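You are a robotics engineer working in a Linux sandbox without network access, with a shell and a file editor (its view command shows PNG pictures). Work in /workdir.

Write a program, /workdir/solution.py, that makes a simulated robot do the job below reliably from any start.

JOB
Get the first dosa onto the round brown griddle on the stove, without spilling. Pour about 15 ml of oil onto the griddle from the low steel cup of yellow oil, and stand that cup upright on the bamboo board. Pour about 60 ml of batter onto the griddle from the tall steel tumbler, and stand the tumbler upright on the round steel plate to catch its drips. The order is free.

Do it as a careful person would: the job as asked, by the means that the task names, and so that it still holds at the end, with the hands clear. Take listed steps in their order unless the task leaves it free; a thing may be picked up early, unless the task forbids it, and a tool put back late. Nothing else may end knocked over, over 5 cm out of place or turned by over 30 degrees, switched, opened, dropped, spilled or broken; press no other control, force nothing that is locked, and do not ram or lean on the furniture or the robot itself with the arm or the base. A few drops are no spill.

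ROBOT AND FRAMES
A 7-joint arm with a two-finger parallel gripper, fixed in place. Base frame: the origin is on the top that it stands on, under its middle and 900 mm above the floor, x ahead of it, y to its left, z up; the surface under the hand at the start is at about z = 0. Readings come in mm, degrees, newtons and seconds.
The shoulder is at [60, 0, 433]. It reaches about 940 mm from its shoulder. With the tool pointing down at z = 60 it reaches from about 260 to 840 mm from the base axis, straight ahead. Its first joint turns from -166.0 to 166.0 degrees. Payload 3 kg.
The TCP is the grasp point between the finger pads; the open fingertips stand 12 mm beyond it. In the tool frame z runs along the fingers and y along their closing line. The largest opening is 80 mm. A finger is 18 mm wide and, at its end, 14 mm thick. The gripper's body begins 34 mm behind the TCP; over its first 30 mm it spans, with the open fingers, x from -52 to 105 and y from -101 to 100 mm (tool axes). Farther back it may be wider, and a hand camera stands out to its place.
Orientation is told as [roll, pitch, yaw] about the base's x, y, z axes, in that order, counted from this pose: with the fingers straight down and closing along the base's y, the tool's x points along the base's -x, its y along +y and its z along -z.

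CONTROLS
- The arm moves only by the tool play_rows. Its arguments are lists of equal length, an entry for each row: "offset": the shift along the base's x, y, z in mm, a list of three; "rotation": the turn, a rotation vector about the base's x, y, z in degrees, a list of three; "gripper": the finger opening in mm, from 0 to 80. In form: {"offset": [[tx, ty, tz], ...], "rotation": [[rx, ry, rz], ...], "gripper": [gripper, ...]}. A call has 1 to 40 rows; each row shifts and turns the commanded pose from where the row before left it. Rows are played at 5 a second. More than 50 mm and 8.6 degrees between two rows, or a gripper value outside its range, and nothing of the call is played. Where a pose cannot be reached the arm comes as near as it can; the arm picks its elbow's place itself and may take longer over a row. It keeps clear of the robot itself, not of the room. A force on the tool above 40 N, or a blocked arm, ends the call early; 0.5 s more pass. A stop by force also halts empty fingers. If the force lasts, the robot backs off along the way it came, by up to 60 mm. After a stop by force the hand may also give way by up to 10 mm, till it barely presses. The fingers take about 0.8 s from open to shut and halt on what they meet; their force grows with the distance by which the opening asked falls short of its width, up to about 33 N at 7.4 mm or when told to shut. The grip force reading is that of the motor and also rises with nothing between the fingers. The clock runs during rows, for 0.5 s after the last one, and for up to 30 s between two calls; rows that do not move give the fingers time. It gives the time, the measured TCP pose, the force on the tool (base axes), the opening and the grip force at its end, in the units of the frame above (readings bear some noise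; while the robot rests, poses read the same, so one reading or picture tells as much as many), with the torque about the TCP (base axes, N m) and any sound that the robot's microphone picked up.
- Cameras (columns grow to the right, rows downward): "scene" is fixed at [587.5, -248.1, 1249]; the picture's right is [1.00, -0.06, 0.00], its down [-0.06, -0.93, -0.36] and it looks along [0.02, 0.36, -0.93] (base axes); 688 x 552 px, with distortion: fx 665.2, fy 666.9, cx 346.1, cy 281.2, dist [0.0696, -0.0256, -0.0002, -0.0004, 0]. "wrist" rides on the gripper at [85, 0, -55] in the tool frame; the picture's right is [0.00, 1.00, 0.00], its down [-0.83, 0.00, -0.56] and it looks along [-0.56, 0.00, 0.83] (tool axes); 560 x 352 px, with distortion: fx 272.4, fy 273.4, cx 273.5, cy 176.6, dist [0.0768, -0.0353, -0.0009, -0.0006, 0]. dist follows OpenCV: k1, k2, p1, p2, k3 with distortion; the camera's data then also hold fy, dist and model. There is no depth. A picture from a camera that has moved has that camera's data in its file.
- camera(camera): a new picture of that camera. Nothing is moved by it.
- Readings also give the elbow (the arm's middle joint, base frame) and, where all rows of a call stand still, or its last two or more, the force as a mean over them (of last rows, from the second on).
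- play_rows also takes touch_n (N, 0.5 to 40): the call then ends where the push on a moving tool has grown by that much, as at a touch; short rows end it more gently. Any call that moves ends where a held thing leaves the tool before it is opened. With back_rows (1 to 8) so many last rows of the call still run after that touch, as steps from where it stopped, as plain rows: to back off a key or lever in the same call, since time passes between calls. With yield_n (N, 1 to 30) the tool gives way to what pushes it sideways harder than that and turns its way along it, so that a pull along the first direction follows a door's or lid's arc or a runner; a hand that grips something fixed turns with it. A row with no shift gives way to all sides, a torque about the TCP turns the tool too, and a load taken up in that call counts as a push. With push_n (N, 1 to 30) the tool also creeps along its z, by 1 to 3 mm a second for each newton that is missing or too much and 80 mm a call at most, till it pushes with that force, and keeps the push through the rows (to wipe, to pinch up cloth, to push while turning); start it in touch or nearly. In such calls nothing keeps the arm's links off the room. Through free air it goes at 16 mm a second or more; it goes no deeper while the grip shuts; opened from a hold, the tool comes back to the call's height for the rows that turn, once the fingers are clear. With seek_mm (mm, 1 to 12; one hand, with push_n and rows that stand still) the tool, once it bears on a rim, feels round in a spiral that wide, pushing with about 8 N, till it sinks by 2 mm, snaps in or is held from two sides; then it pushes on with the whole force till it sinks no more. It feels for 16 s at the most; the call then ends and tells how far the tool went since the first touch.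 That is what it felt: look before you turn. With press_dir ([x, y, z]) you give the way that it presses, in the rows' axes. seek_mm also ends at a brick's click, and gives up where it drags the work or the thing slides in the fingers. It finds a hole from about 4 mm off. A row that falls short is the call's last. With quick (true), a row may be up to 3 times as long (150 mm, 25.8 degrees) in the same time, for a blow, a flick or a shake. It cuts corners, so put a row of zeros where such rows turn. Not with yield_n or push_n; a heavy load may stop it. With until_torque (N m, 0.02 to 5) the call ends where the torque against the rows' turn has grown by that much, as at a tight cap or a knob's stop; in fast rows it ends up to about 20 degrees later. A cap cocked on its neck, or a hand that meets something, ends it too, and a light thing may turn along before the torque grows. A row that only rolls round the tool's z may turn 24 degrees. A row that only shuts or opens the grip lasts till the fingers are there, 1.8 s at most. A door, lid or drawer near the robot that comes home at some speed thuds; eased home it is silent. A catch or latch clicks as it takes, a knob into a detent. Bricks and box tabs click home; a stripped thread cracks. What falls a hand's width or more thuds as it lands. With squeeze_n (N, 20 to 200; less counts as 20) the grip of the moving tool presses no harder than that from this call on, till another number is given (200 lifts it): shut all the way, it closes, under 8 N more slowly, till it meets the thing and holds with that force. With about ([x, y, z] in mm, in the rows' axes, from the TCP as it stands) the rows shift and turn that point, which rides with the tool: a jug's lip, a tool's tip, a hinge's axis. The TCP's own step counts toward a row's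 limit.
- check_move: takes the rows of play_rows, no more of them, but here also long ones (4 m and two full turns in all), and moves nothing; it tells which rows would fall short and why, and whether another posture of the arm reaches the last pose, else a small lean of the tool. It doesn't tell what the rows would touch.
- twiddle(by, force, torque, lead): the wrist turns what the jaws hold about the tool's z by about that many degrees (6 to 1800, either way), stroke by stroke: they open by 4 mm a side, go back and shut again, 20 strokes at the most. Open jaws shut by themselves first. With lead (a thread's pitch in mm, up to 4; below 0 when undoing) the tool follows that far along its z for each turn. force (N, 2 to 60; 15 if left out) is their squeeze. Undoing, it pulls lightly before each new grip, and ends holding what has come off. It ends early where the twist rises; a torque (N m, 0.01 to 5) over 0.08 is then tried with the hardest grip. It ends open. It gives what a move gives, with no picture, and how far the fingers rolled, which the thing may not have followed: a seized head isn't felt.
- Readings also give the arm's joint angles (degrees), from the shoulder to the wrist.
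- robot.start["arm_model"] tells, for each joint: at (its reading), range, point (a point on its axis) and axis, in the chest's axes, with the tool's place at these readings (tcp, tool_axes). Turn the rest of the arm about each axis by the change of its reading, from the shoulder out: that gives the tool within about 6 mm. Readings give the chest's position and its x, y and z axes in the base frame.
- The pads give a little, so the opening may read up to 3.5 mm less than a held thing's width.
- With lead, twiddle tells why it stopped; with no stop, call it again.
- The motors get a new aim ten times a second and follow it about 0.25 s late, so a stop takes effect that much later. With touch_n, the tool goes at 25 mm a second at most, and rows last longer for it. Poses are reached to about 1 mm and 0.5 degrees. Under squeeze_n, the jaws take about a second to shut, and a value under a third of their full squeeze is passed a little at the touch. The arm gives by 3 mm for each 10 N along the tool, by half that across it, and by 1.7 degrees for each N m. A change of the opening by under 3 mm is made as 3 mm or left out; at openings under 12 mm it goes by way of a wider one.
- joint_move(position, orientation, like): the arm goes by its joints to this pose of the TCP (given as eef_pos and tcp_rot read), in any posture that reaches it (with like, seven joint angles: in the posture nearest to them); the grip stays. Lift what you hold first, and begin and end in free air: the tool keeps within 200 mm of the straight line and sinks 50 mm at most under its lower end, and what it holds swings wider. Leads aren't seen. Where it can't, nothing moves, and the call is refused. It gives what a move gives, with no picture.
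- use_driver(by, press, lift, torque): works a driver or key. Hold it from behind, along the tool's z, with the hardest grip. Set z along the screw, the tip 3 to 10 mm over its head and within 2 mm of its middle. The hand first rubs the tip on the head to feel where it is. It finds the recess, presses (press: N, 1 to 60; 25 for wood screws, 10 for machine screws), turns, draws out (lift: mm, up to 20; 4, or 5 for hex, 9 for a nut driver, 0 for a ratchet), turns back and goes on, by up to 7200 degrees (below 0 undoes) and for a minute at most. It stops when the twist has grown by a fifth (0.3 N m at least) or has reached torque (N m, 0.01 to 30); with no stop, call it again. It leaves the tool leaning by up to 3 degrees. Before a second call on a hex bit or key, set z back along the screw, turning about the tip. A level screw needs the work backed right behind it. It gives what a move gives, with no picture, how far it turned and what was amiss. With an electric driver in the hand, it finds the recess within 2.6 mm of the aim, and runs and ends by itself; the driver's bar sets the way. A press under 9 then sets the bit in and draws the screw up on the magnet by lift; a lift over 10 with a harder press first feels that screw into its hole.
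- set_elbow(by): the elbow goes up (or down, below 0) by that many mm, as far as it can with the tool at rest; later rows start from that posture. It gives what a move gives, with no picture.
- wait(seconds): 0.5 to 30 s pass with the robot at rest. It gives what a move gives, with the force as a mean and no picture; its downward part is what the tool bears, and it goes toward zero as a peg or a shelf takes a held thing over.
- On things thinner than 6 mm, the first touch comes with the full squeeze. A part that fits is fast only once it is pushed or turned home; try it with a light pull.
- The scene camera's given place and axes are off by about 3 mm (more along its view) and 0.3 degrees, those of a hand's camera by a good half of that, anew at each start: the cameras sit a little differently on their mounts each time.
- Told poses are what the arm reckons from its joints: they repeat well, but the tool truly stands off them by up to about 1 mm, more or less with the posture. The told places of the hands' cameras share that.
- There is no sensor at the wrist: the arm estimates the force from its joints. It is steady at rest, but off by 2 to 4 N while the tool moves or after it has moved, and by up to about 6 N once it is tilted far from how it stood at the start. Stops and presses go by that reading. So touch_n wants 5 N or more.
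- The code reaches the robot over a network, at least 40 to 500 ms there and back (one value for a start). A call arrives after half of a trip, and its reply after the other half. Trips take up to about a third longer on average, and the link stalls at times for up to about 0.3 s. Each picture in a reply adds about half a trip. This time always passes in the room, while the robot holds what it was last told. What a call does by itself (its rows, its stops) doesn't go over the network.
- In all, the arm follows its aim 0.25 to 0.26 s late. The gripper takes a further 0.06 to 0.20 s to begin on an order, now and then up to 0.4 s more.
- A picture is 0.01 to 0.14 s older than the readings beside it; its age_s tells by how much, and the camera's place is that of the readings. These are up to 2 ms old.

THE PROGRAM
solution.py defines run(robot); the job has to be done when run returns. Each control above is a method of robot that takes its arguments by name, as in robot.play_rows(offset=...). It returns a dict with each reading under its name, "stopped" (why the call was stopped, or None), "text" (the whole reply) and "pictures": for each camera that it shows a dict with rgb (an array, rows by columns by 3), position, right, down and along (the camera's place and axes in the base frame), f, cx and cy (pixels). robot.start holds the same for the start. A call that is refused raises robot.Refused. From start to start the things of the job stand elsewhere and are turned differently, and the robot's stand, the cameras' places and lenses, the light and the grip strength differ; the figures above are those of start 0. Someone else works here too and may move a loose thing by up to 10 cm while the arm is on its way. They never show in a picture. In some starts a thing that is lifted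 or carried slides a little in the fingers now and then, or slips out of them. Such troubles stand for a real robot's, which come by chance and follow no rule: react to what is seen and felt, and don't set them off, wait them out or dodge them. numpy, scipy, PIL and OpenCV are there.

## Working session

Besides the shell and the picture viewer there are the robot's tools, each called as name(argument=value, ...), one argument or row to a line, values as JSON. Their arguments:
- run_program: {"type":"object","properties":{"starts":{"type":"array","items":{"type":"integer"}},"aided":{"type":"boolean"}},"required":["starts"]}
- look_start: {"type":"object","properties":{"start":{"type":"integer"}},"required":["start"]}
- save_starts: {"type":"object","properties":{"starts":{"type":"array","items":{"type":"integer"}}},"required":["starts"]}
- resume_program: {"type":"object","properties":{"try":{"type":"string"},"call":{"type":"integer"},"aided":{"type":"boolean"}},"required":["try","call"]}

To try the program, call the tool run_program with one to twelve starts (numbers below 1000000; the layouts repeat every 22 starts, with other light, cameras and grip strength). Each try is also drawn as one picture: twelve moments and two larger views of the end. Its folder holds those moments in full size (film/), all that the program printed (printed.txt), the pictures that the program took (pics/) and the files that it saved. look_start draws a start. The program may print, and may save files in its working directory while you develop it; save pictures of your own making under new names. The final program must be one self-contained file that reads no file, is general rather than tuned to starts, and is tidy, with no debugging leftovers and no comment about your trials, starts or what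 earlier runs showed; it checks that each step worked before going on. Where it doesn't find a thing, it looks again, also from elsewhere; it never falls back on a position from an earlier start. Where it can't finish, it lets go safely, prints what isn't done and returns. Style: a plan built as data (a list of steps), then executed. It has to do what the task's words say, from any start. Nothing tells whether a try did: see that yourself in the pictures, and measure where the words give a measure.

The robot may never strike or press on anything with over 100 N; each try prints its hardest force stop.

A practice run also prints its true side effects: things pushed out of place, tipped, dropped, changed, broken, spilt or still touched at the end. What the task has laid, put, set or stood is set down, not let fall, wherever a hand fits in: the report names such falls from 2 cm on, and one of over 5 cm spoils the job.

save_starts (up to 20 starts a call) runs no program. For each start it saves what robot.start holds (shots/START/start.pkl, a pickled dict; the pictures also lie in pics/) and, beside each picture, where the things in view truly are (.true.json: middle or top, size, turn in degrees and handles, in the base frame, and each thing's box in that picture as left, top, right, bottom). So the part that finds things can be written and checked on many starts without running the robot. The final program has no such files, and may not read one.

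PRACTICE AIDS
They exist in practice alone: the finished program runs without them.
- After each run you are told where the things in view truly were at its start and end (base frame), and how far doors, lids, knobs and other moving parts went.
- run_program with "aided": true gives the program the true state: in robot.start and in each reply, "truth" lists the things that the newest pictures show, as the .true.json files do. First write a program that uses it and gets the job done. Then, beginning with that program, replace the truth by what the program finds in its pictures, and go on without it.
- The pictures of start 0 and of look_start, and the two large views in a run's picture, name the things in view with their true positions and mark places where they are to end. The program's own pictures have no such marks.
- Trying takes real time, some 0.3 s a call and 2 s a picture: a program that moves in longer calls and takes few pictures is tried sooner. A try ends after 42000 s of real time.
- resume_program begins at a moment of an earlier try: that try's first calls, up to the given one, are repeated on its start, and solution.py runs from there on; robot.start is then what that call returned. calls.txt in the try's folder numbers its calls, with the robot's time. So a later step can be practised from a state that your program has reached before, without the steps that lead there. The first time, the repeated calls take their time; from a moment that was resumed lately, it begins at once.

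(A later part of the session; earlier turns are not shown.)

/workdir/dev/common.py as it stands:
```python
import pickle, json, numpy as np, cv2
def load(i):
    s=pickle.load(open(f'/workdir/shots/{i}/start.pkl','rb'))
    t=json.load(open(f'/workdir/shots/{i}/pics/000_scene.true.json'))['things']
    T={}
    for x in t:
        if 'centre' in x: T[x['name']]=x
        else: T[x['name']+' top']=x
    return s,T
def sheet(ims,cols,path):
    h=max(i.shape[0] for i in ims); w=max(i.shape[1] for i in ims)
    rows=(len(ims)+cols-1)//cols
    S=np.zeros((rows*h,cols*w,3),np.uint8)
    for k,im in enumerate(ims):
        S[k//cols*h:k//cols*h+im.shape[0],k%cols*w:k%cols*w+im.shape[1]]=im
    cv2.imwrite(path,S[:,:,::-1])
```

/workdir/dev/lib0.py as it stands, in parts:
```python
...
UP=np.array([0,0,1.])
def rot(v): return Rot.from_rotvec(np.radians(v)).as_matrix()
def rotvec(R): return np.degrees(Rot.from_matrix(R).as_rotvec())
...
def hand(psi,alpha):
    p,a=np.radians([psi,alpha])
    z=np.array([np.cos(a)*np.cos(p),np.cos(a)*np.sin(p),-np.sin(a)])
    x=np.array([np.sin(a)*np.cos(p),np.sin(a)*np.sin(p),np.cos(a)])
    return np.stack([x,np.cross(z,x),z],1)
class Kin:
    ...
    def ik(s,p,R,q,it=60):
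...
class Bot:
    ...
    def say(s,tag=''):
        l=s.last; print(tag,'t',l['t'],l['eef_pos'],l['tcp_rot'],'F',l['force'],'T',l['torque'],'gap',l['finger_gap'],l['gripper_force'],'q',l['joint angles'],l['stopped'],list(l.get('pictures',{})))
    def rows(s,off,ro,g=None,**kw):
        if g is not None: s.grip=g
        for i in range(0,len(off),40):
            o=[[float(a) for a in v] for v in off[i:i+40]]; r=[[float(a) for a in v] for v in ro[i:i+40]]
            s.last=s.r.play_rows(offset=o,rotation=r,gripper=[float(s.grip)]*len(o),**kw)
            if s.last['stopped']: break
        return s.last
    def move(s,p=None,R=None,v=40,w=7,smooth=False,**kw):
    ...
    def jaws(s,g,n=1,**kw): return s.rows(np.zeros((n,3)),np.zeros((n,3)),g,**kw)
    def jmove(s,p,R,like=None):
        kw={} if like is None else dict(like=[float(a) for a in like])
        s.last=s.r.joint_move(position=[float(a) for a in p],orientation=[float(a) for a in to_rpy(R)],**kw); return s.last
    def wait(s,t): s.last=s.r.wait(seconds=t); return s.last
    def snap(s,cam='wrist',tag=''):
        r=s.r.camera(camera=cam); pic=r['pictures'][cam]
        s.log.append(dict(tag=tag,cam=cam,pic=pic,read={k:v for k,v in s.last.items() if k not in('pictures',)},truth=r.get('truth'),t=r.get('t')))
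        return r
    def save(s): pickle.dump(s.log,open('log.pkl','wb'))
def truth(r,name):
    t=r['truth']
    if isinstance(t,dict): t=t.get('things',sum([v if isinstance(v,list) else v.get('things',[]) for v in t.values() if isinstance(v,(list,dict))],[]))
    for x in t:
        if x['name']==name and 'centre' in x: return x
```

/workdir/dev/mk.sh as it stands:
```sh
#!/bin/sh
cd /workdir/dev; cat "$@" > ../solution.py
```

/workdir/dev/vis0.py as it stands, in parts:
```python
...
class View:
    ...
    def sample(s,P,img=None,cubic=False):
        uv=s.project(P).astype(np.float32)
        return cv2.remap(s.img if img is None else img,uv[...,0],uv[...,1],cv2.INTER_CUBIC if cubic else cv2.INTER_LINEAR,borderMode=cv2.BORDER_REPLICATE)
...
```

View /workdir/runs/003_start0/film.png

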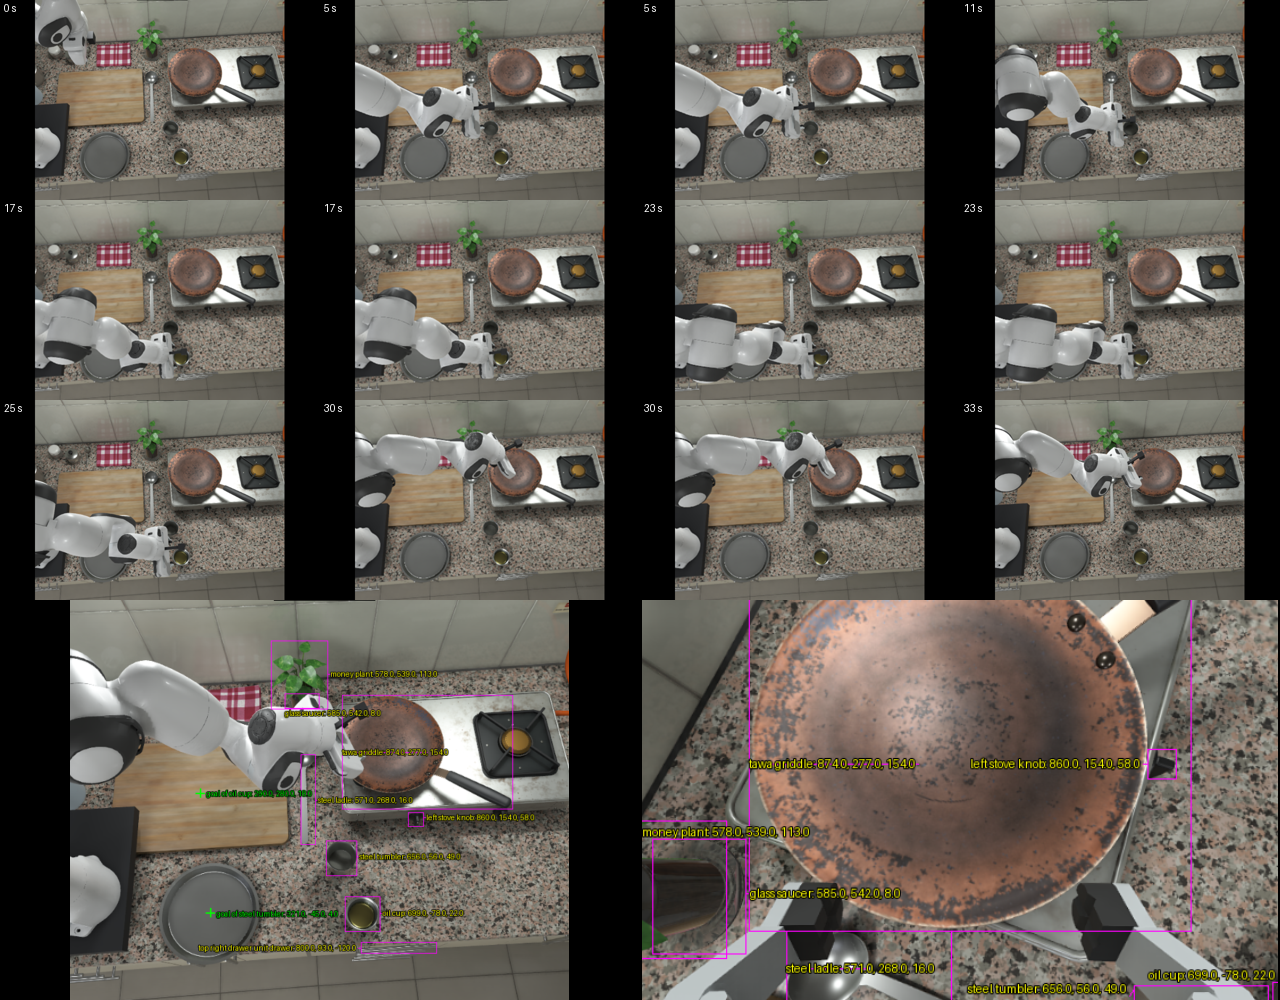

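```bash
cd /workdir/dev; cat >> lib0.py <<'E'
def hd(psi): return np.array([np.cos(np.radians(psi)),np.sin(np.radians(psi)),0])
def grasp(c,rim,psi,al,lean,r=35,depth=7):
    h=hd(psi); R=hand(psi,al); y=R[:,1].copy()
    return np.array([c[0],c[1],rim-depth])+y*r,rot(h*lean)@R
def path(b,poses,**kw):
    p,R=b.p,b.R; o=[];r=[]
    for pp,RR in poses:
        o.append(pp-p); r.append(rotvec(RR@R.T)); p,R=pp,RR
    return b.rows(o,r,**kw)
def azim(p): return np.degrees(np.arctan2(p[1],p[0]-60))
def ease(n): return (1-np.cos(np.linspace(0,np.pi,n+1)[1:]))/2
E
cat > e2.py <<'E'
def run(robot):
    b=Bot(robot); K=Kin(robot.start)
    oil=np.array(truth(robot.start,'oil cup')['centre']); tum=np.array(truth(robot.start,'steel tumbler')['centre'])
    for name,c,top,lean,r in(('steel tumbler',tum,98,6,34),('oil cup',oil,45,14,36)):
        psi=azim(c)-60
        p,R=grasp(c,top,psi,55,lean,r)
        if name[0]=='s':
            q,e=K.ik(p+UP*120,R,[20,40,-10,110,0,0,-100]); b.jmove(p+UP*120,R,q)
        else: b.move(p+UP*120,R)
        b.jaws(26); b.say('above')
        b.move(p+UP*35,R); b.snap(tag='pre'); b.move(p,R,v=10,touch_n=8); b.say('down'); b.snap(tag='down')
        b.jaws(0,3); b.say('shut'); r=b.snap(tag='shut'); print(truth(r,name))
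        b.move(p+UP*40,v=10,smooth=True); b.say('up'); r=b.snap(tag='up'); print(truth(r,name)); r=b.snap('scene'); print(truth(r,name))
        b.wait(2); b.say('wait'); r=b.snap(tag='up2'); print(truth(r,name))
        b.move(p+UP*5,v=10,smooth=True); b.move(p-UP*3,v=3,touch_n=6); b.say('set'); b.jaws(26,2)
        b.move(p+UP*120); r=b.snap(tag='left'); print(truth(r,name))
    b.save()
E
./mk.sh lib0.py e2.py
```

```text
(no output)
```

run_program(
  starts=[0],
  aided=true,
)

```text
start 0: the program ran to its end; ended at 45 s after 36 calls; force stops 0; side effects: none; picture: runs/004_start0/film.png
truly, at the start (base frame, mm): oil cup middle [699.0, -78.0, 22.0], turned -16.0 degrees; tawa griddle middle [874.0, 277.0, 154.0], turned -38.0 degrees; bamboo board top [290.0, 280.0, 18.0], turned 0.0 degrees; steel tumbler middle [656.0, 56.0, 49.0], turned 112.0 degrees; steel plate top [321.0, -45.0, 4.0], turned -103.0 degrees; bamboo board middle [290.0, 280.0, 9.0], turned 0.0 degrees
truly, at the end (base frame, mm): oil cup middle [698.0, -81.0, 22.0], turned -17.0 degrees; tawa griddle middle [874.0, 277.0, 154.0], turned -38.0 degrees; steel tumbler middle [642.0, 47.0, 49.0], turned 108.0 degrees; steel plate top [321.0, -45.0, 4.0], turned -103.0 degrees; left stove knob middle [860.0, 154.0, 58.0], turned to 0.0 degrees (shut 0.0, open 165.0); top right drawer unit drawer middle [800.0, 93.0, -120.0], slid to 0.0 (shut 0.0, open 475.0); steel plate middle [321.0, -45.0, 11.0], turned -103.0 degrees; steel ladle middle [571.0, 268.0, 16.0], turned 88.0 degrees
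truly, parts that move: left stove knob turns from 0 (shut) to 165 (open) degrees: 0 at the start, 0 to 0 on the way, 0 at the end; top right drawer unit drawer slides from 0 (shut) to 475 (open) mm: 0 at the start, 0 to 0 on the way, 0 at the end; second right drawer unit drawer slides from 0 (shut) to 475 (open) mm: 0 at the start, 0 to 0 on the way, 0 at the end
, 0.8, -3.8] T [-0.12, -0.08, -0.2] gap 7.2 32.2 q [55.8, 48.7, -47.0, 130.8, -17.0, -1.7, -81.9] None []
{'name': 'steel tumbler', 'centre': [649.0, 50.0, 83.0], 'size': [76.0, 74.0, 98.0], 'yaw': 108.0, 'tilt': 9, 'foot_top_z': [28.0, 138.0]}
set t 21.0 [628.8, 35.7, 99.0] [-7.2, 34.3, 121.3] F [-1.8, 1.1, -0.5] T [-0.06, -0.3, -0.11] gap 7.6 33.1 q [53.8, 53.6, -44.6, 128.3, -16.4, -4.0, -79.9] stopped in row 3: the force on the tool changed by as much as was asked; the commanded pose now lies on the row's line, as far along as the tool got []
{'name': 'steel tumbler', 'centre': [642.0, 47.0, 49.0], 'size': [76.0, 74.0, 98.0], 'yaw': 108.0, 'tilt': 0, 'foot_top_z': [0.0, 98.0]}
above t 26.4 [666.3, -91.9, 158.1] [-17.1, 33.9, 103.2] F [0.4, 1.1, 0.4] T [0.12, 0.16, -0.07] gap 26.6 0.1 q [40.3, 48.6, -47.2, 126.5, -17.7, -6.0, -79.2] None []
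down t 30.1 [665.5, -91.3, 38.3] [-16.5, 33.8, 103.9] F [0.4, -1.0, -0.9] T [0.27, -0.21, -0.08] gap 26.6 0.0 q [35.7, 67.2, -41.4, 116.4, -13.9, -12.4, -73.1] None []
shut t 32.0 [666.1, -91.7, 39.6] [-17.1, 33.7, 103.6] F [-0.2, -0.6, 0.5] T [0.21, -0.37, -0.07] gap 7.2 33.0 q [35.9, 67.2, -41.5, 116.6, -13.7, -12.8, -72.9] None []
{'name': 'oil cup', 'centre': [700.0, -79.0, 23.0], 'size': [84.0, 82.0, 45.0], 'yaw': -18.0, 'tilt': 1, 'foot_top_z': [-1.0, 47.0]}
up t 34.8 [665.8, -92.6, 76.5] [-16.4, 33.8, 104.0] F [-0.5, 1.8, -3.3] T [-0.09, -0.24, -0.34] gap 6.8 33.6 q [36.6, 61.0, -42.8, 120.2, -16.1, -10.9, -74.6] None []
{'name': 'oil cup', 'centre': [698.0, -80.0, 58.0], 'size': [84.0, 82.0, 45.0], 'yaw': -17.0, 'tilt': 5, 'foot_top_z': [31.0, 85.0]}
{'name': 'oil cup', 'centre': [698.0, -80.0, 58.0], 'size': [84.0, 82.0, 45.0], 'yaw': -17.0, 'tilt': 5, 'foot_top_z': [31.0, 85.0]}
wait t 38.1 [665.8, -92.6, 76.5] [-16.4, 33.8, 104.0] F [-0.6, 1.7, -3.4] T [-0.1, -0.24, -0.34] gap 6.8 33.0 q [36.6, 61.0, -42.8, 120.2, -16.1, -10.9, -74.6] None []
{'name': 'oil cup', 'centre': [698.0, -81.0, 58.0], 'size': [84.0, 82.0, 45.0], 'yaw': -17.0, 'tilt': 5, 'foot_top_z': [30.0, 85.0]}
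set t 41.9 [666.4, -92.2, 42.9] [-16.6, 33.5, 103.9] F [0.6, 1.3, -2.7] T [0.04, -0.13, 0.06] gap 6.8 33.3 q [35.4, 66.3, -41.4, 116.7, -14.9, -12.3, -72.8] stopped in row 3: the force on the tool changed by as much as was asked; the commanded pose now lies on the row's line, as far along as the tool got []
{'name': 'oil cup', 'centre': [698.0, -81.0, 22.0], 'size': [84.0, 82.0, 45.0], 'yaw': -17.0, 'tilt': 0, 'foot_top_z': [0.0, 45.0]}
```

```bash
cd /workdir/dev; head -12 ../runs/004_start0/printed.txt | cut -c1-200; python3 -c "
from common import *
L=pickle.load(open('../runs/004_start0/log.pkl','rb'))
print([(i,l['tag']) for i,l in enumerate(L)])
sheet([L[i]['pic']['rgb'] for i in (1,2,3,8,9,10)],3,'../viz/a.png')
"
```

```text
above t 5.5 [628.4, 36.0, 211.0] [-7.6, 34.7, 121.1] F [-0.3, 4.0, -0.7] T [-0.23, 0.03, -0.23] gap 26.6 0.1 q [63.2, 37.5, -55.5, 135.0, -17.9, 4.8, -87.2] None []
down t 9.3 [629.4, 36.7, 91.0] [-7.1, 34.4, 121.3] F [-0.9, 2.0, 1.0] T [0.23, 0.04, 0.04] gap 26.6 0.1 q [53.6, 54.9, -44.0, 127.6, -15.2, -4.3, -80.3] None []
shut t 11.3 [629.2, 36.5, 91.8] [-7.5, 34.5, 121.0] F [-0.3, 1.2, 2.4] T [0.26, -0.16, 0.01] gap 8.4 33.2 q [53.9, 55.0, -44.2, 127.8, -15.0, -4.6, -80.1] None []
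{'name': 'steel tumbler', 'centre': [657.0, 53.0, 49.0], 'size': [76.0, 74.0, 98.0], 'yaw': 107.0, 'tilt': 1, 'foot_top_z': [0.0, 99.0]}
up t 14.0 [627.8, 36.3, 129.9] [-7.0, 34.4, 121.3] F [-0.3, 0.3, -3.0] T [-0.05, -0.1, -0.11] gap 7.6 33.2 q [55.8, 48.8, -46.9, 130.7, -17.0, -1.7, -81.9] None []
{'name': 'steel tumbler', 'centre': [649.0, 50.0, 83.0], 'size': [76.0, 74.0, 98.0], 'yaw': 108.0, 'tilt': 9, 'foot_top_z': [28.0, 138.0]}
{'name': 'steel tumbler', 'centre': [649.0, 50.0, 83.0], 'size': [76.0, 74.0, 98.0], 'yaw': 108.0, 'tilt': 9, 'foot_top_z': [29.0, 138.0]}
wait t 17.3 [627.8, 36.2, 130.4] [-7.0, 34.4, 121.3] F [0.2, 0.8, -3.8] T [-0.12, -0.08, -0.2] gap 7.2 32.2 q [55.8, 48.7, -47.0, 130.8, -17.0, -1.7, -81.9] None []
{'name': 'steel tumbler', 'centre': [649.0, 50.0, 83.0], 'size': [76.0, 74.0, 98.0], 'yaw': 108.0, 'tilt': 9, 'foot_top_z': [28.0, 138.0]}
set t 21.0 [628.8, 35.7, 99.0] [-7.2, 34.3, 121.3] F [-1.8, 1.1, -0.5] T [-0.06, -0.3, -0.11] gap 7.6 33.1 q [53.8, 53.6, -44.6, 128.3, -16.4, -4.0, -79.9] stopped in row 3: the force on the tool chan
{'name': 'steel tumbler', 'centre': [642.0, 47.0, 49.0], 'size': [76.0, 74.0, 98.0], 'yaw': 108.0, 'tilt': 0, 'foot_top_z': [0.0, 98.0]}
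above t 26.4 [666.3, -91.9, 158.1] [-17.1, 33.9, 103.2] F [0.4, 1.1, 0.4] T [0.12, 0.16, -0.07] gap 26.6 0.1 q [40.3, 48.6, -47.2, 126.5, -17.7, -6.0, -79.2] None []
[(0, 'pre'), (1, 'down'), (2, 'shut'), (3, 'up'), (4, ''), (5, 'up2'), (6, 'left'), (7, 'pre'), (8, 'down'), (9, 'shut'), (10, 'up'), (11, ''), (12, 'up2'), (13, 'left')]
```

View /workdir/viz/a.png

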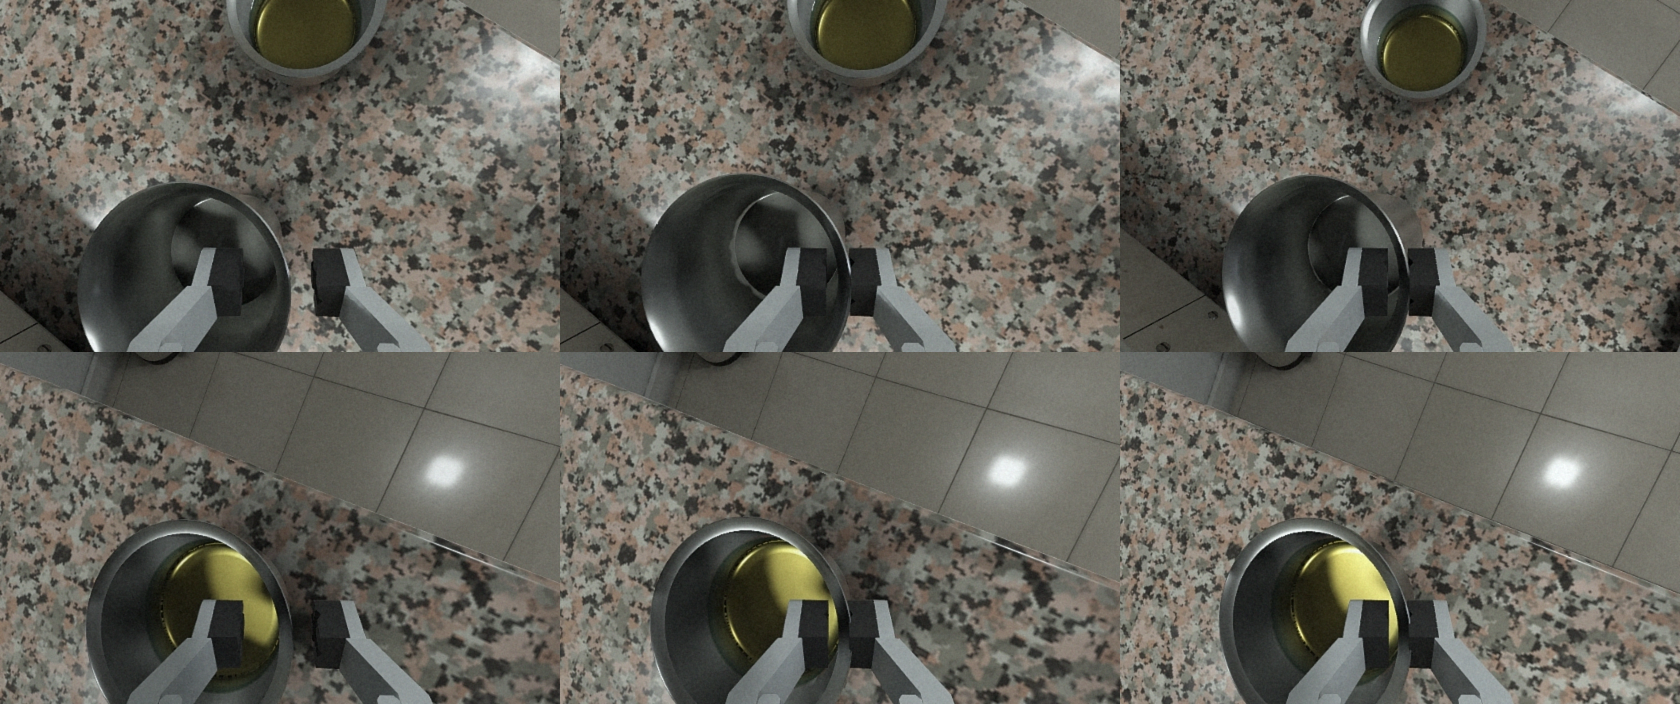

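```bash
cd /workdir/dev; cat > gr.py <<'E'
from common import *
from vis0 import *
L=pickle.load(open('../runs/003_start0/log.pkl','rb'))
a,b=View(L[12]['pic']),View(L[13]['pic']); print(a.pos,b.pos)
def hp(v):
    g=v.img.mean(2); return g-cv2.GaussianBlur(g,(0,0),3)
ha,hb=hp(a),hp(b)
def height(x,y,zs):
    u,w=np.meshgrid(np.arange(-8,8.1,.5),np.arange(-8,8.1,.5)); sc=[]
    for z in zs:
        P=np.stack([u+x,w+y,0*u+z],-1); A=a.sample(P,ha).ravel(); B=b.sample(P,hb).ravel(); sc.append(np.corrcoef(A,B)[0,1])
    return zs[np.argmax(sc)],round(max(sc),2)
for r in (0,20,40,60,80,100,115,130):
    print(r,[height(800+r*np.cos(t),335+r*np.sin(t),np.arange(110,180,.5)) for t in np.radians([20,100,160,200,270])])
print([height(x,y,np.arange(-20,20,.5)) for x,y in((800,60),(850,0),(900,40))])
E
python3 gr.py | sed 's/np.float64//g'
```

```text
[778.  322.1 392.7] [710.3 298.2 349.2]
0 [((126.0), (0.83)), ((126.0), (0.83)), ((126.0), (0.83)), ((126.0), (0.83)), ((126.0), (0.83))]
20 [((126.0), (0.84)), ((126.0), (0.86)), ((126.5), (0.87)), ((126.5), (0.88)), ((126.0), (0.83))]
40 [((126.0), (0.72)), ((126.5), (0.86)), ((127.0), (0.9)), ((126.5), (0.82)), ((126.5), (0.88))]
60 [((126.5), (0.27)), ((127.0), (0.7)), ((126.5), (0.38)), ((126.5), (0.76)), ((126.0), (0.45))]
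80 [((125.0), (0.35)), ((126.5), (0.65)), ((127.0), (0.72)), ((127.0), (0.38)), ((128.0), (0.38))]
100 [((129.0), (0.53)), ((131.5), (0.48)), ((130.5), (0.89)), ((129.5), (0.72)), ((129.5), (0.41))]
115 [((134.0), (0.13)), ((132.0), (0.88)), ((132.5), (0.9)), ((132.5), (0.87)), ((132.0), (0.84))]
130 [((179.5), (0.09)), ((137.0), (0.76)), ((134.5), (0.69)), ((138.5), (0.79)), ((136.0), (0.88))]
[((-2.0), (0.97)), ((-2.0), (0.96)), ((-2.0), (0.96))]
```

```bash
cd /workdir/dev; cat > e3.py <<'E'
def tr(r,name):
    t=truth(r,name); return t and {k:v for k,v in t.items() if k not in('name','size','box')}
def run(robot):
    b=Bot(robot); K=Kin(robot.start)
    oil=np.array(truth(robot.start,'oil cup')['centre']); tum=np.array(truth(robot.start,'steel tumbler')['centre'])
    for name,c,top,rr,lean,r,sag,angles in(('oil cup',oil,45,39,14,36,5,[20,30,36,40,43,46,49,52,55,58]),('steel tumbler',tum,98,36,6,34,9,[30,50,58,62,66,69,72,75,78,81])):
        psi=azim(c)-60
        p,R=grasp(c,top,psi,55,lean,r)
        if name[0]=='o':
            q,e=K.ik(p+UP*120,R,[20,40,-10,110,0,0,-100]); b.jmove(p+UP*120,R,q)
        else: b.move(p+UP*120,R)
        b.jaws(26)
        b.move(p+UP*35,R); b.move(p,R,v=10,touch_n=8)
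        b.jaws(0,3)
        R=rot(hd(psi)*sag)@R
        b.move(p+UP*40,R,v=10,smooth=True); rp=b.snap(tag='up'); print(tr(rp,name))
        lip=np.array([c[0],c[1],top])+hd(psi)*rr-p
        b.move([p[0],p[1],175+top],v=20,smooth=True)
        psi2=24-90; Z=rot(UP*(psi2-psi)); R=Z@R; lip=Z@lip
        def pose(th):
            M=rot(np.cross(UP,hd(psi2))*th)
            L=np.array([785,335,max(175,160+top*np.cos(np.radians(th)))])
            return L-M@lip,M@R
        b.move(*pose(0),v=20,w=4,smooth=True); b.say('over'); rp=b.snap(tag=name+' 0'); print(tr(rp,name))
        th=0
        for a in angles:
            n=int(abs(a-th)/2)+2
            path(b,[pose(th+(a-th)*f) for f in ease(n)]); th=a
            rp=b.snap(tag=f'{name} {a}'); print(a,b.last['t'],b.last['eef_pos'],b.last['finger_gap'],b.last['stopped'],tr(rp,name))
            if a>=angles[3]:
                b.wait(4); rp=b.snap(tag=f'{name} {a} late')
        b.say('end'); b.snap('scene')
        path(b,[pose(th*(1-f)) for f in ease(25)]); b.wait(2); rp=b.snap(tag=name+' back'); print(tr(rp,name))
        Z=rot(UP*(psi-psi2))
        b.move([p[0],p[1],175+top],Z@R,v=20,w=4,smooth=True)
        b.move(p+UP*12,v=15,smooth=True); b.move(p-UP*6,v=3,touch_n=6); b.say('set'); b.jaws(26,2)
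        b.move(p+UP*120); rp=b.snap(tag='left'); print(tr(rp,name))
        b.move([p[0],p[1],300]); b.move([760,360,300],hand(-30,56)); rp=b.snap(tag='griddle'); print(rp['truth'])
        b.move([p[0],p[1],300])
    b.save()
E
./mk.sh lib0.py e3.py
```

```text
(no output)
```

run_program(
  starts=[0],
  aided=true,
)

```text
start 0: the program ran to its end; ended at 224 s after 116 calls; force stops 0; side effects: oil cup tipped; spilled 53 ml or g; oil cup was dropped, not set down; something was spilt; picture: runs/005_start0/film.png
truly, at the start (base frame, mm): oil cup middle [699.0, -78.0, 22.0], turned -16.0 degrees; tawa griddle middle [874.0, 277.0, 154.0], turned -38.0 degrees; bamboo board top [290.0, 280.0, 18.0], turned 0.0 degrees; steel tumbler middle [656.0, 56.0, 49.0], turned 112.0 degrees; steel plate top [321.0, -45.0, 4.0], turned -103.0 degrees; bamboo board middle [290.0, 280.0, 9.0], turned 0.0 degrees
truly, at the end (base frame, mm): oil cup middle [617.0, 22.0, 37.0], turned -71.0 degrees; tawa griddle middle [874.0, 277.0, 154.0], turned -38.0 degrees; steel tumbler middle [667.0, 66.0, 49.0], turned 103.0 degrees; steel plate top [321.0, -45.0, 4.0], turned -103.0 degrees; left stove knob middle [860.0, 154.0, 58.0], turned to 0.0 degrees (shut 0.0, open 165.0); steel ladle middle [571.0, 268.0, 16.0], turned 88.0 degrees; pan support middle [800.0, 335.0, 109.0], turned 0.0 degrees; steel plate middle [321.0, -45.0, 11.0], turned -103.0 degrees
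truly, parts that move: left stove knob turns from 0 (shut) to 165 (open) degrees: 0 at the start, 0 to 0 on the way, 0 at the end; top right drawer unit drawer slides from 0 (shut) to 475 (open) mm: 0 at the start, 0 to 0 on the way, 0 at the end; second right drawer unit drawer slides from 0 (shut) to 475 (open) mm: 0 at the start, 0 to 0 on the way, 0 at the end; right stove knob turns from 0 (shut) to 165 (open) degrees: 0 at the start, 0 to 0 on the way, 0 at the end
[747.8, 335.5, 218.2] 0.0 None {'centre': [665.0, 65.0, 49.0], 'yaw': 103.0, 'tilt': 0, 'foot_top_z': [0.0, 98.0]}
78 180.4 [748.3, 334.0, 214.1] 0.0 None {'centre': [665.0, 65.0, 49.0], 'yaw': 103.0, 'tilt': 0, 'foot_top_z': [0.0, 98.0]}
81 186.9 [748.5, 333.0, 210.0] 0.0 None {'centre': [665.0, 65.0, 49.0], 'yaw': 103.0, 'tilt': 0, 'foot_top_z': [0.0, 98.0]}
end t 191.9 [748.5, 333.0, 210.2] [-3.4, -46.2, 101.9] F [-3.3, -1.0, 1.4] T [-0.09, -0.56, -0.59] gap 0.0 25.4 q [22.9, 54.1, -7.8, 74.2, 63.2, 60.9, -119.3] None []
{'centre': [665.0, 65.0, 49.0], 'yaw': 103.0, 'tilt': 0, 'foot_top_z': [0.0, 98.0]}
set t 213.6 [629.0, 37.1, 108.3] [-18.6, 33.7, 114.8] F [-2.0, -0.4, 4.9] T [0.07, -0.39, -0.03] gap 0.0 25.2 q [54.9, 55.2, -43.5, 132.1, -1.1, -16.0, -87.4] stopped in row 3: the force on the tool changed by as much as was asked; the commanded pose now lies on the row's line, as far along as the tool got []
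{'centre': [667.0, 66.0, 49.0], 'yaw': 103.0, 'tilt': 0, 'foot_top_z': [0.0, 98.0]}
[{'name': 'oil cup', 'centre': [617.0, 22.0, 37.0], 'size': [84.0, 82.0, 45.0], 'yaw': -71.0, 'tilt': 77, 'foot_top_z': [-22.0, 95.0]}, {'name': 'tawa griddle', 'centre': [874.0, 277.0, 154.0], 'size': [469.0, 281.0, 57.0], 'yaw': -38.0, 'tilt': 0, 'foot_top_z': [126.0, 183.0], 'handles': [[997.0, 181.0, 163.0]]}, {'name': 'steel tumbler', 'centre': [667.0, 66.0, 49.0], 'size': [76.0, 74.0, 98.0], 'yaw': 103.0, 'tilt': 0, 'foot_top_z': [0.0, 98.0]}, {'name': 'steel plate', 'top': [321.0, -45.0, 4.0], 'size': [159.0, 159.0], 'yaw': -103.0}, {'name': 'left stove knob', 'centre': [860.0, 154.0, 58.0], 'handles': [[860.0, 146.0, 58.0]], 'moves': 'turns', 'axis': [0.0, -1.0, 0.0], 'pivot': [860.0, 165.0, 58.0], 'now': 0.0, 'shut_open': [0.0, 165.0]}, {'name': 'money plant', 'centre': [578.0, 539.0, 113.0], 'size': [155.0, 142.0, 216.0], 'yaw': 0.0, 'tilt': 0, 'foot_top_z': [5.0, 221.0]}, {'name': 'steel ladle', 'centre': [571.0, 268.0, 16.0], 'size': [253.0, 72.0, 159.0], 'yaw': 88.0, 'tilt': 37, 'foot_top_z': [-124.0, 156.0], 'handles': [[568.0, 194.0, 3.0]]}, {'name': 'glass saucer', 'centre': [585.0, 542.0, 8.0], 'size': [112.0, 112.0, 16.0], 'yaw': 0.0, 'tilt': 0, 'foot_top_z': [0.0, 16.0]}, {'name': 'burner head', 'centre': [1140.0, 335.0, 107.0], 'size': [76.0, 76.0, 12.0], 'yaw': 0.0, 'tilt': 0, 'foot_top_z': [101.0, 113.0]}, {'name': 'pan support', 'centre': [1140.0, 335.0, 109.0], 'size': [197.0, 197.0, 34.0], 'yaw': 0.0, 'tilt': 0, 'foot_top_z': [92.0, 126.0]}]
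```

```bash
cd /workdir/dev; head -18 ../runs/005_start0/printed.txt | cut -c1-260; head -22 ../runs/005_start0/calls.txt | cut -c1-200; python3 -c "
from common import *
L=pickle.load(open('../runs/005_start0/log.pkl','rb'))
print([(i,l['tag']) for i,l in enumerate(L)][:22])
sheet([L[i]['pic']['rgb'] for i in (0,1,2,3,8,21)],3,'../viz/a.png')
"
```

```text
{'centre': [695.0, -84.0, 35.0], 'yaw': -19.0, 'tilt': 22, 'foot_top_z': [-7.0, 78.0]}
over t 23.6 [735.1, 356.1, 197.4] [-22.7, 33.1, 100.9] F [0.8, 0.8, -2.6] T [0.0, -0.06, -0.1] gap 0.0 22.8 q [67.5, 65.7, -47.4, 79.3, 4.3, 41.3, -66.3] None []
{'centre': [672.0, -97.0, 22.0], 'yaw': -148.0, 'tilt': 0, 'foot_top_z': [0.0, 45.0]}
20 26.9 [736.4, 355.9, 209.3] 0.0 None {'centre': [672.0, -97.0, 22.0], 'yaw': -148.0, 'tilt': 0, 'foot_top_z': [0.0, 45.0]}
30 29.4 [737.6, 354.1, 212.2] 0.0 None {'centre': [672.0, -97.0, 22.0], 'yaw': -148.0, 'tilt': 0, 'foot_top_z': [0.0, 45.0]}
36 31.4 [737.5, 352.8, 213.8] 0.0 None {'centre': [672.0, -97.0, 22.0], 'yaw': -148.0, 'tilt': 0, 'foot_top_z': [0.0, 45.0]}
40 33.2 [738.4, 351.7, 214.3] 0.0 None {'centre': [672.0, -97.0, 22.0], 'yaw': -148.0, 'tilt': 0, 'foot_top_z': [0.0, 45.0]}
43 39.7 [738.7, 351.2, 214.2] 0.0 None {'centre': [672.0, -97.0, 22.0], 'yaw': -148.0, 'tilt': 0, 'foot_top_z': [0.0, 45.0]}
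46 46.2 [738.9, 349.5, 214.8] 0.0 None {'centre': [672.0, -97.0, 22.0], 'yaw': -148.0, 'tilt': 0, 'foot_top_z': [0.0, 45.0]}
49 52.8 [739.3, 348.6, 214.6] 0.0 None {'centre': [672.0, -97.0, 22.0], 'yaw': -148.0, 'tilt': 0, 'foot_top_z': [0.0, 45.0]}
52 59.3 [740.0, 347.0, 213.9] 0.0 None {'centre': [672.0, -97.0, 22.0], 'yaw': -148.0, 'tilt': 0, 'foot_top_z': [0.0, 45.0]}
55 65.8 [740.5, 345.6, 213.7] 0.0 None {'centre': [672.0, -97.0, 22.0], 'yaw': -148.0, 'tilt': 0, 'foot_top_z': [0.0, 45.0]}
58 72.3 [741.3, 345.3, 213.3] 0.0 None {'centre': [672.0, -97.0, 22.0], 'yaw': -148.0, 'tilt': 0, 'foot_top_z': [0.0, 45.0]}
end t 77.3 [741.2, 345.3, 213.3] [-11.0, -23.9, 102.5] F [-1.4, -1.0, -0.1] T [0.17, -0.39, -0.15] gap 0.0 22.7 q [29.6, 47.8, -6.7, 83.8, 42.0, 39.1, -105.4] None []
{'centre': [672.0, -97.0, 22.0], 'yaw': -148.0, 'tilt': 0, 'foot_top_z': [0.0, 45.0]}
set t 101.5 [665.9, -92.5, 32.0] [-22.8, 32.8, 100.0] F [0.3, -0.2, -0.6] T [-0.02, -0.12, 0.08] gap 0.0 22.7 q [35.2, 69.4, -38.9, 116.9, -1.3, -18.7, -80.4] None []
{'centre': [663.0, -91.0, 150.0], 'yaw': -149.0, 'tilt': 18, 'foot_top_z': [111.0, 189.0]}
[{'name': 'oil cup', 'centre': [757.0, 358.0, 296.0], 'size': [84.0, 82.0, 45.0], 'yaw': -112.0, 'tilt': 9, 'foot_top_z': [265.0, 327.0]}, {'name': 'tawa griddle', 'centre': [874.0, 277.0, 154.0], 'size': [469.0, 281.0, 57.0], 'yaw': -38.0, 'tilt': 0, 'foot_to
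1 4.2 s joint_move
2 5.7 s play_rows
3 7.0 s play_rows
4 9.1 s play_rows
5 10.8 s play_rows
6 13.3 s play_rows
7 13.5 s camera
8 15.1 s play_rows
9 23.6 s play_rows
10 23.8 s camera
11 26.9 s play_rows
12 27.1 s camera
13 29.4 s play_rows
14 29.6 s camera
15 31.4 s play_rows
16 31.6 s camera
17 33.2 s play_rows
18 33.4 s camera
19 38.1 s wait
20 38.3 s camera
21 39.7 s play_rows
22 39.9 s camera
[(0, 'up'), (1, 'oil cup 0'), (2, 'oil cup 20'), (3, 'oil cup 30'), (4, 'oil cup 36'), (5, 'oil cup 40'), (6, 'oil cup 40 late'), (7, 'oil cup 43'), (8, 'oil cup 43 late'), (9, 'oil cup 46'), (10, 'oil cup 46 late'), (11, 'oil cup 49'), (12, 'oil cup 49 late'), (13, 'oil cup 52'), (14, 'oil cup 52 late'), (15, 'oil cup 55'), (16, 'oil cup 55 late'), (17, 'oil cup 58'), (18, 'oil cup 58 late'), (19, ''), (20, 'oil cup back'), (21, 'left')]
```

View /workdir/viz/a.png

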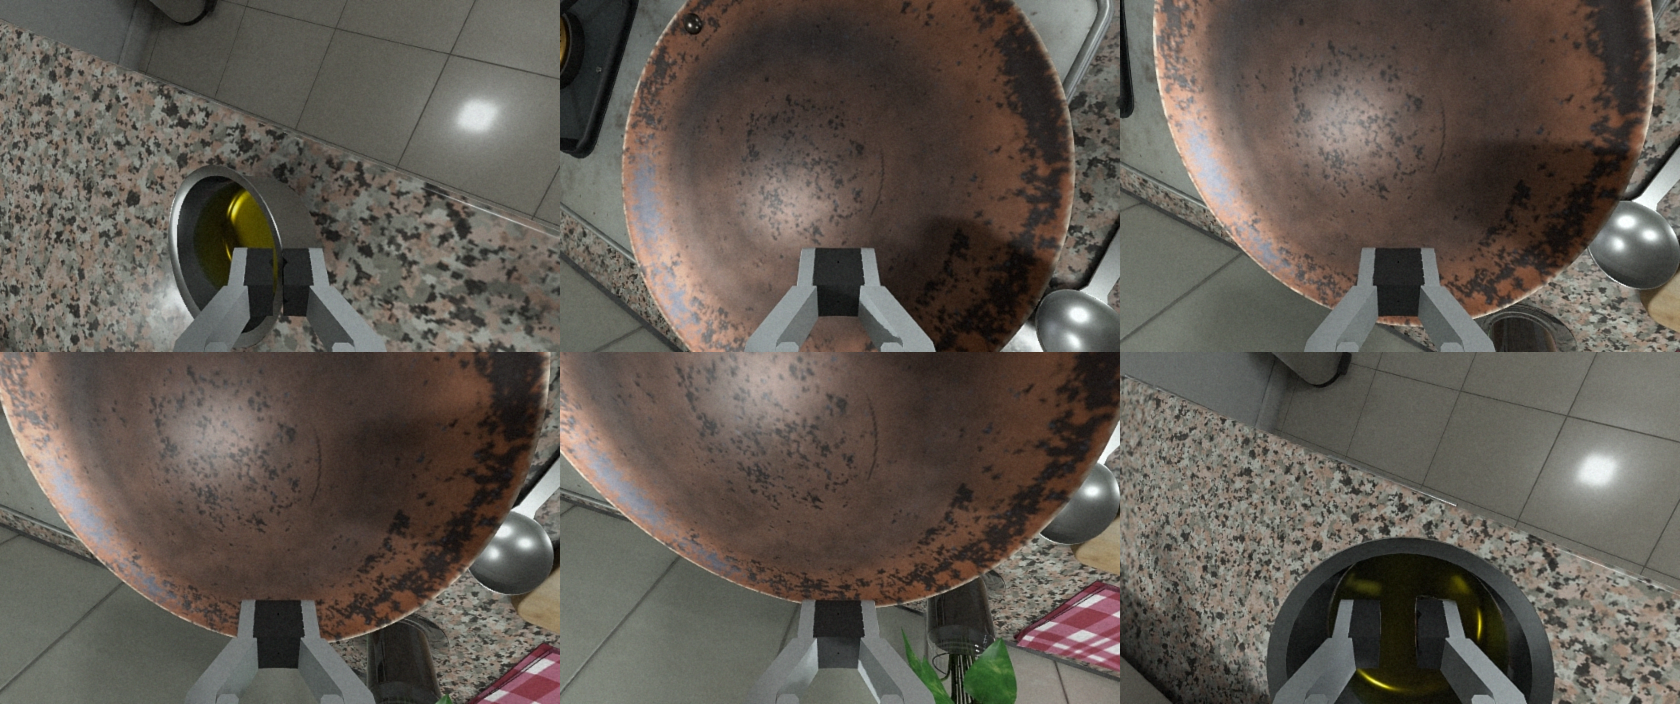

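```bash
cd /workdir/dev; cat > e4.py <<'E'
def tr(r,name):
    t=truth(r,name); return t and (t['centre'],t['tilt'],t['yaw'])
def run(robot):
    b=Bot(robot); K=Kin(robot.start)
    name='oil cup'; top=45
    c=np.array(truth(robot.start,name)['centre']); first=True
    for al,lean,depth,r in((55,14,7,36),(55,14,7,36),(55,7,7,36),(55,0,7,36),(55,20,7,36),(55,14,11,35),(55,7,11,35),(75,14,8,36),(75,7,8,36),(75,7,12,35)):
        psi=azim(c)-70
        p,R=grasp(c,top,psi,al,lean,r,depth)
        if first:
            q,e=K.ik(p+UP*120,R,[20,40,-10,110,0,0,-100]); b.jmove(p+UP*120,R,q); b.jaws(26); first=False
        b.move(p+UP*45,R); b.move(p,R,v=10,touch_n=8)
        b.jaws(0,3); g=b.last['finger_gap']; t0=tr(b.snap(tag='shut'),name)
        b.move(p+UP*20,R,v=5,smooth=True); t1=tr(b.snap(tag='up'),name); g1=b.last['finger_gap']; z1=b.p[2]-p[2]
        b.wait(8); t2=tr(b.snap(tag='up'),name)
        print(al,lean,depth,'yaw',round(psi),'gap',g,g1,b.last['finger_gap'],b.last['gripper_force'],'dz',round(z1,1),t0,t1,t2,b.last['stopped'])
        b.move(p-UP*1,R,v=4,touch_n=6); b.jaws(26,2)
        b.move(p+UP*45); t=truth(b.snap(tag='left'),name); c=np.array(t['centre'])
        if t['tilt']>3: break
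    b.save()
E
./mk.sh lib0.py e4.py
```

```text
(no output)
```

run_program(
  starts=[0,9],
  aided=true,
)

```text
start 0: the program ran to its end; ended at 221 s after 122 calls; force stops 0; side effects: none; picture: runs/006_start0/film.png
truly, at the start (base frame, mm): oil cup middle [699.0, -78.0, 22.0], turned -16.0 degrees; tawa griddle middle [874.0, 277.0, 154.0], turned -38.0 degrees; bamboo board top [290.0, 280.0, 18.0], turned 0.0 degrees; steel tumbler middle [656.0, 56.0, 49.0], turned 112.0 degrees; steel plate top [321.0, -45.0, 4.0], turned -103.0 degrees; bamboo board middle [290.0, 280.0, 9.0], turned 0.0 degrees
truly, at the end (base frame, mm): oil cup middle [671.0, -92.0, 22.0], turned -35.0 degrees; tawa griddle middle [874.0, 277.0, 154.0], turned -38.0 degrees; bamboo board top [290.0, 280.0, 18.0], turned 0.0 degrees; steel tumbler middle [656.0, 56.0, 49.0], turned 112.0 degrees; steel plate top [321.0, -45.0, 4.0], turned -103.0 degrees; top right drawer unit drawer middle [800.0, 93.0, -120.0], slid to 0.0 (shut 0.0, open 475.0); steel plate middle [321.0, -45.0, 11.0], turned -103.0 degrees; left stove knob middle [860.0, 154.0, 58.0], turned to 0.0 degrees (shut 0.0, open 165.0); steel ladle middle [571.0, 268.0, 16.0], turned 88.0 degrees; second right drawer unit drawer middle [800.0, 93.0, -264.0], slid to 0.0 (shut 0.0, open 475.0)
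truly, parts that move: left stove knob turns from 0 (shut) to 165 (open) degrees: 0 at the start, 0 to 0 on the way, 0 at the end; top right drawer unit drawer slides from 0 (shut) to 475 (open) mm: 0 at the start, 0 to 0 on the way, 0 at the end; second right drawer unit drawer slides from 0 (shut) to 475 (open) mm: 0 at the start, 0 to 0 on the way, 0 at the end
55 14 7 yaw -77 gap 8.4 8.0 7.6 33.4 dz 20.2 ([699.0, -78.0, 23.0], 1, -16.0) ([698.0, -77.0, 38.0], 6, -16.0) ([698.0, -77.0, 38.0], 6, -15.0) None
55 14 7 yaw -77 gap 7.6 7.2 7.2 33.1 dz 19.7 ([697.0, -79.0, 23.0], 2, -16.0) ([694.0, -78.0, 40.0], 5, -16.0) ([694.0, -78.0, 40.0], 5, -16.0) None
55 7 7 yaw -77 gap 9.1 8.0 8.0 32.9 dz 19.7 ([695.0, -81.0, 23.0], 1, -20.0) ([689.0, -78.0, 34.0], 13, -18.0) ([688.0, -78.0, 33.0], 14, -18.0) None
55 0 7 yaw -77 gap 9.1 8.0 7.6 32.8 dz 19.6 ([689.0, -78.0, 23.0], 1, -18.0) ([681.0, -78.0, 31.0], 18, -17.0) ([680.0, -78.0, 30.0], 19, -17.0) None
55 20 7 yaw -77 gap 7.6 7.6 7.6 32.8 dz 19.9 ([676.0, -77.0, 23.0], 1, -15.0) ([676.0, -77.0, 43.0], 2, -15.0) ([676.0, -77.0, 43.0], 2, -15.0) None
55 14 11 yaw -77 gap 6.5 5.3 5.3 32.6 dz 20.4 ([677.0, -78.0, 23.0], 0, -16.0) ([678.0, -79.0, 47.0], 5, -17.0) ([678.0, -79.0, 47.0], 5, -17.0) None
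55 7 11 yaw -77 gap 7.2 5.3 5.3 33.2 dz 18.4 ([680.0, -84.0, 23.0], 2, -30.0) ([675.0, -84.0, 39.0], 7, -29.0) ([675.0, -84.0, 39.0], 6, -29.0) None
75 14 8 yaw -78 gap 6.8 6.8 6.8 32.7 dz 19.4 ([676.0, -86.0, 23.0], 1, -33.0) ([674.0, -87.0, 38.0], 5, -33.0) ([674.0, -87.0, 38.0], 5, -33.0) None
75 7 8 yaw -78 gap 7.2 5.7 5.7 32.5 dz 17.9 ([676.0, -87.0, 24.0], 3, -33.0) ([669.0, -88.0, 37.0], 10, -30.0) ([669.0, -88.0, 37.0], 10, -30.0) None
75 7 12 yaw -78 gap 4.9 4.6 4.6 33.1 dz 19.6 ([670.0, -92.0, 23.0], 1, -36.0) ([671.0, -92.0, 42.0], 1, -36.0) ([671.0, -92.0, 42.0], 1, -36.0) None

start 9: the program ran to its end; ended at 194 s after 122 calls; force stops 10, the hardest at 71 N; side effects: none; picture: runs/006_start9/film.png
truly, at the start (base frame, mm): oil cup middle [776.0, -26.0, 22.0], turned 170.0 degrees; tawa griddle middle [874.0, 277.0, 154.0], turned -38.0 degrees; bamboo board top [290.0, 280.0, 18.0], turned 0.0 degrees; steel tumbler middle [642.0, -19.0, 49.0], turned 146.0 degrees; steel plate top [380.0, -10.0, 4.0], turned 0.0 degrees
truly, at the end (base frame, mm): oil cup middle [776.0, -26.0, 22.0], turned 170.0 degrees; tawa griddle middle [874.0, 277.0, 154.0], turned -38.0 degrees; bamboo board top [290.0, 280.0, 18.0], turned 0.0 degrees; steel tumbler middle [634.0, -20.0, 49.0], turned 151.0 degrees; left stove knob middle [860.0, 154.0, 58.0], turned to 0.0 degrees (shut 0.0, open 165.0); steel plate middle [380.0, -10.0, 11.0], turned 0.0 degrees; steel ladle middle [571.0, 268.0, 16.0], turned 88.0 degrees; right stove knob middle [1080.0, 154.0, 58.0], turned to 0.0 degrees (shut 0.0, open 165.0)
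truly, parts that move: left stove knob turns from 0 (shut) to 165 (open) degrees: 0 at the start, 0 to 0 on the way, 0 at the end; right stove knob turns from 0 (shut) to 165 (open) degrees: 0 at the start, 0 to 0 on the way, 0 at the end
55 14 7 yaw -72 gap 0.0 0.0 0.0 0.0 dz 49.6 ([776.0, -26.0, 22.0], 0, 170.0) ([776.0, -26.0, 22.0], 0, 170.0) ([776.0, -26.0, 22.0], 0, 170.0) None
55 14 7 yaw -72 gap 0.0 0.0 0.0 0.0 dz 49.8 ([776.0, -26.0, 22.0], 0, 170.0) ([776.0, -26.0, 22.0], 0, 170.0) ([776.0, -26.0, 22.0], 0, 170.0) None
55 7 7 yaw -72 gap 0.0 0.0 0.0 0.0 dz 42.4 ([776.0, -26.0, 22.0], 0, 170.0) ([776.0, -26.0, 22.0], 0, 170.0) ([776.0, -26.0, 22.0], 0, 170.0) None
55 0 7 yaw -72 gap 0.0 0.0 0.0 26.0 dz 36.4 ([776.0, -26.0, 22.0], 0, 170.0) ([776.0, -26.0, 22.0], 0, 170.0) ([776.0, -26.0, 22.0], 0, 170.0) None
55 20 7 yaw -72 gap 0.0 0.0 0.0 0.1 dz 57.0 ([776.0, -26.0, 22.0], 0, 170.0) ([776.0, -26.0, 22.0], 0, 170.0) ([776.0, -26.0, 22.0], 0, 170.0) None
55 14 11 yaw -72 gap 0.0 0.0 0.0 0.0 dz 55.2 ([776.0, -26.0, 22.0], 0, 170.0) ([776.0, -26.0, 22.0], 0, 170.0) ([776.0, -26.0, 22.0], 0, 170.0) None
55 7 11 yaw -72 gap 0.0 0.3 0.0 0.0 dz 45.4 ([776.0, -26.0, 22.0], 0, 170.0) ([776.0, -26.0, 22.0], 0, 170.0) ([776.0, -26.0, 22.0], 0, 170.0) None
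75 14 8 yaw -72 gap 0.0 0.0 0.0 0.1 dz 44.0 ([776.0, -26.0, 22.0], 0, 170.0) ([776.0, -26.0, 22.0], 0, 170.0) ([776.0, -26.0, 22.0], 0, 170.0) None
75 7 8 yaw -72 gap 0.0 0.0 0.0 25.8 dz 36.3 ([776.0, -26.0, 22.0], 0, 170.0) ([776.0, -26.0, 22.0], 0, 170.0) ([776.0, -26.0, 22.0], 0, 170.0) None
75 7 12 yaw -72 gap 0.0 0.0 0.0 25.7 dz 38.7 ([776.0, -26.0, 22.0], 0, 170.0) ([776.0, -26.0, 22.0], 0, 170.0) ([776.0, -26.0, 22.0], 0, 170.0) None
```

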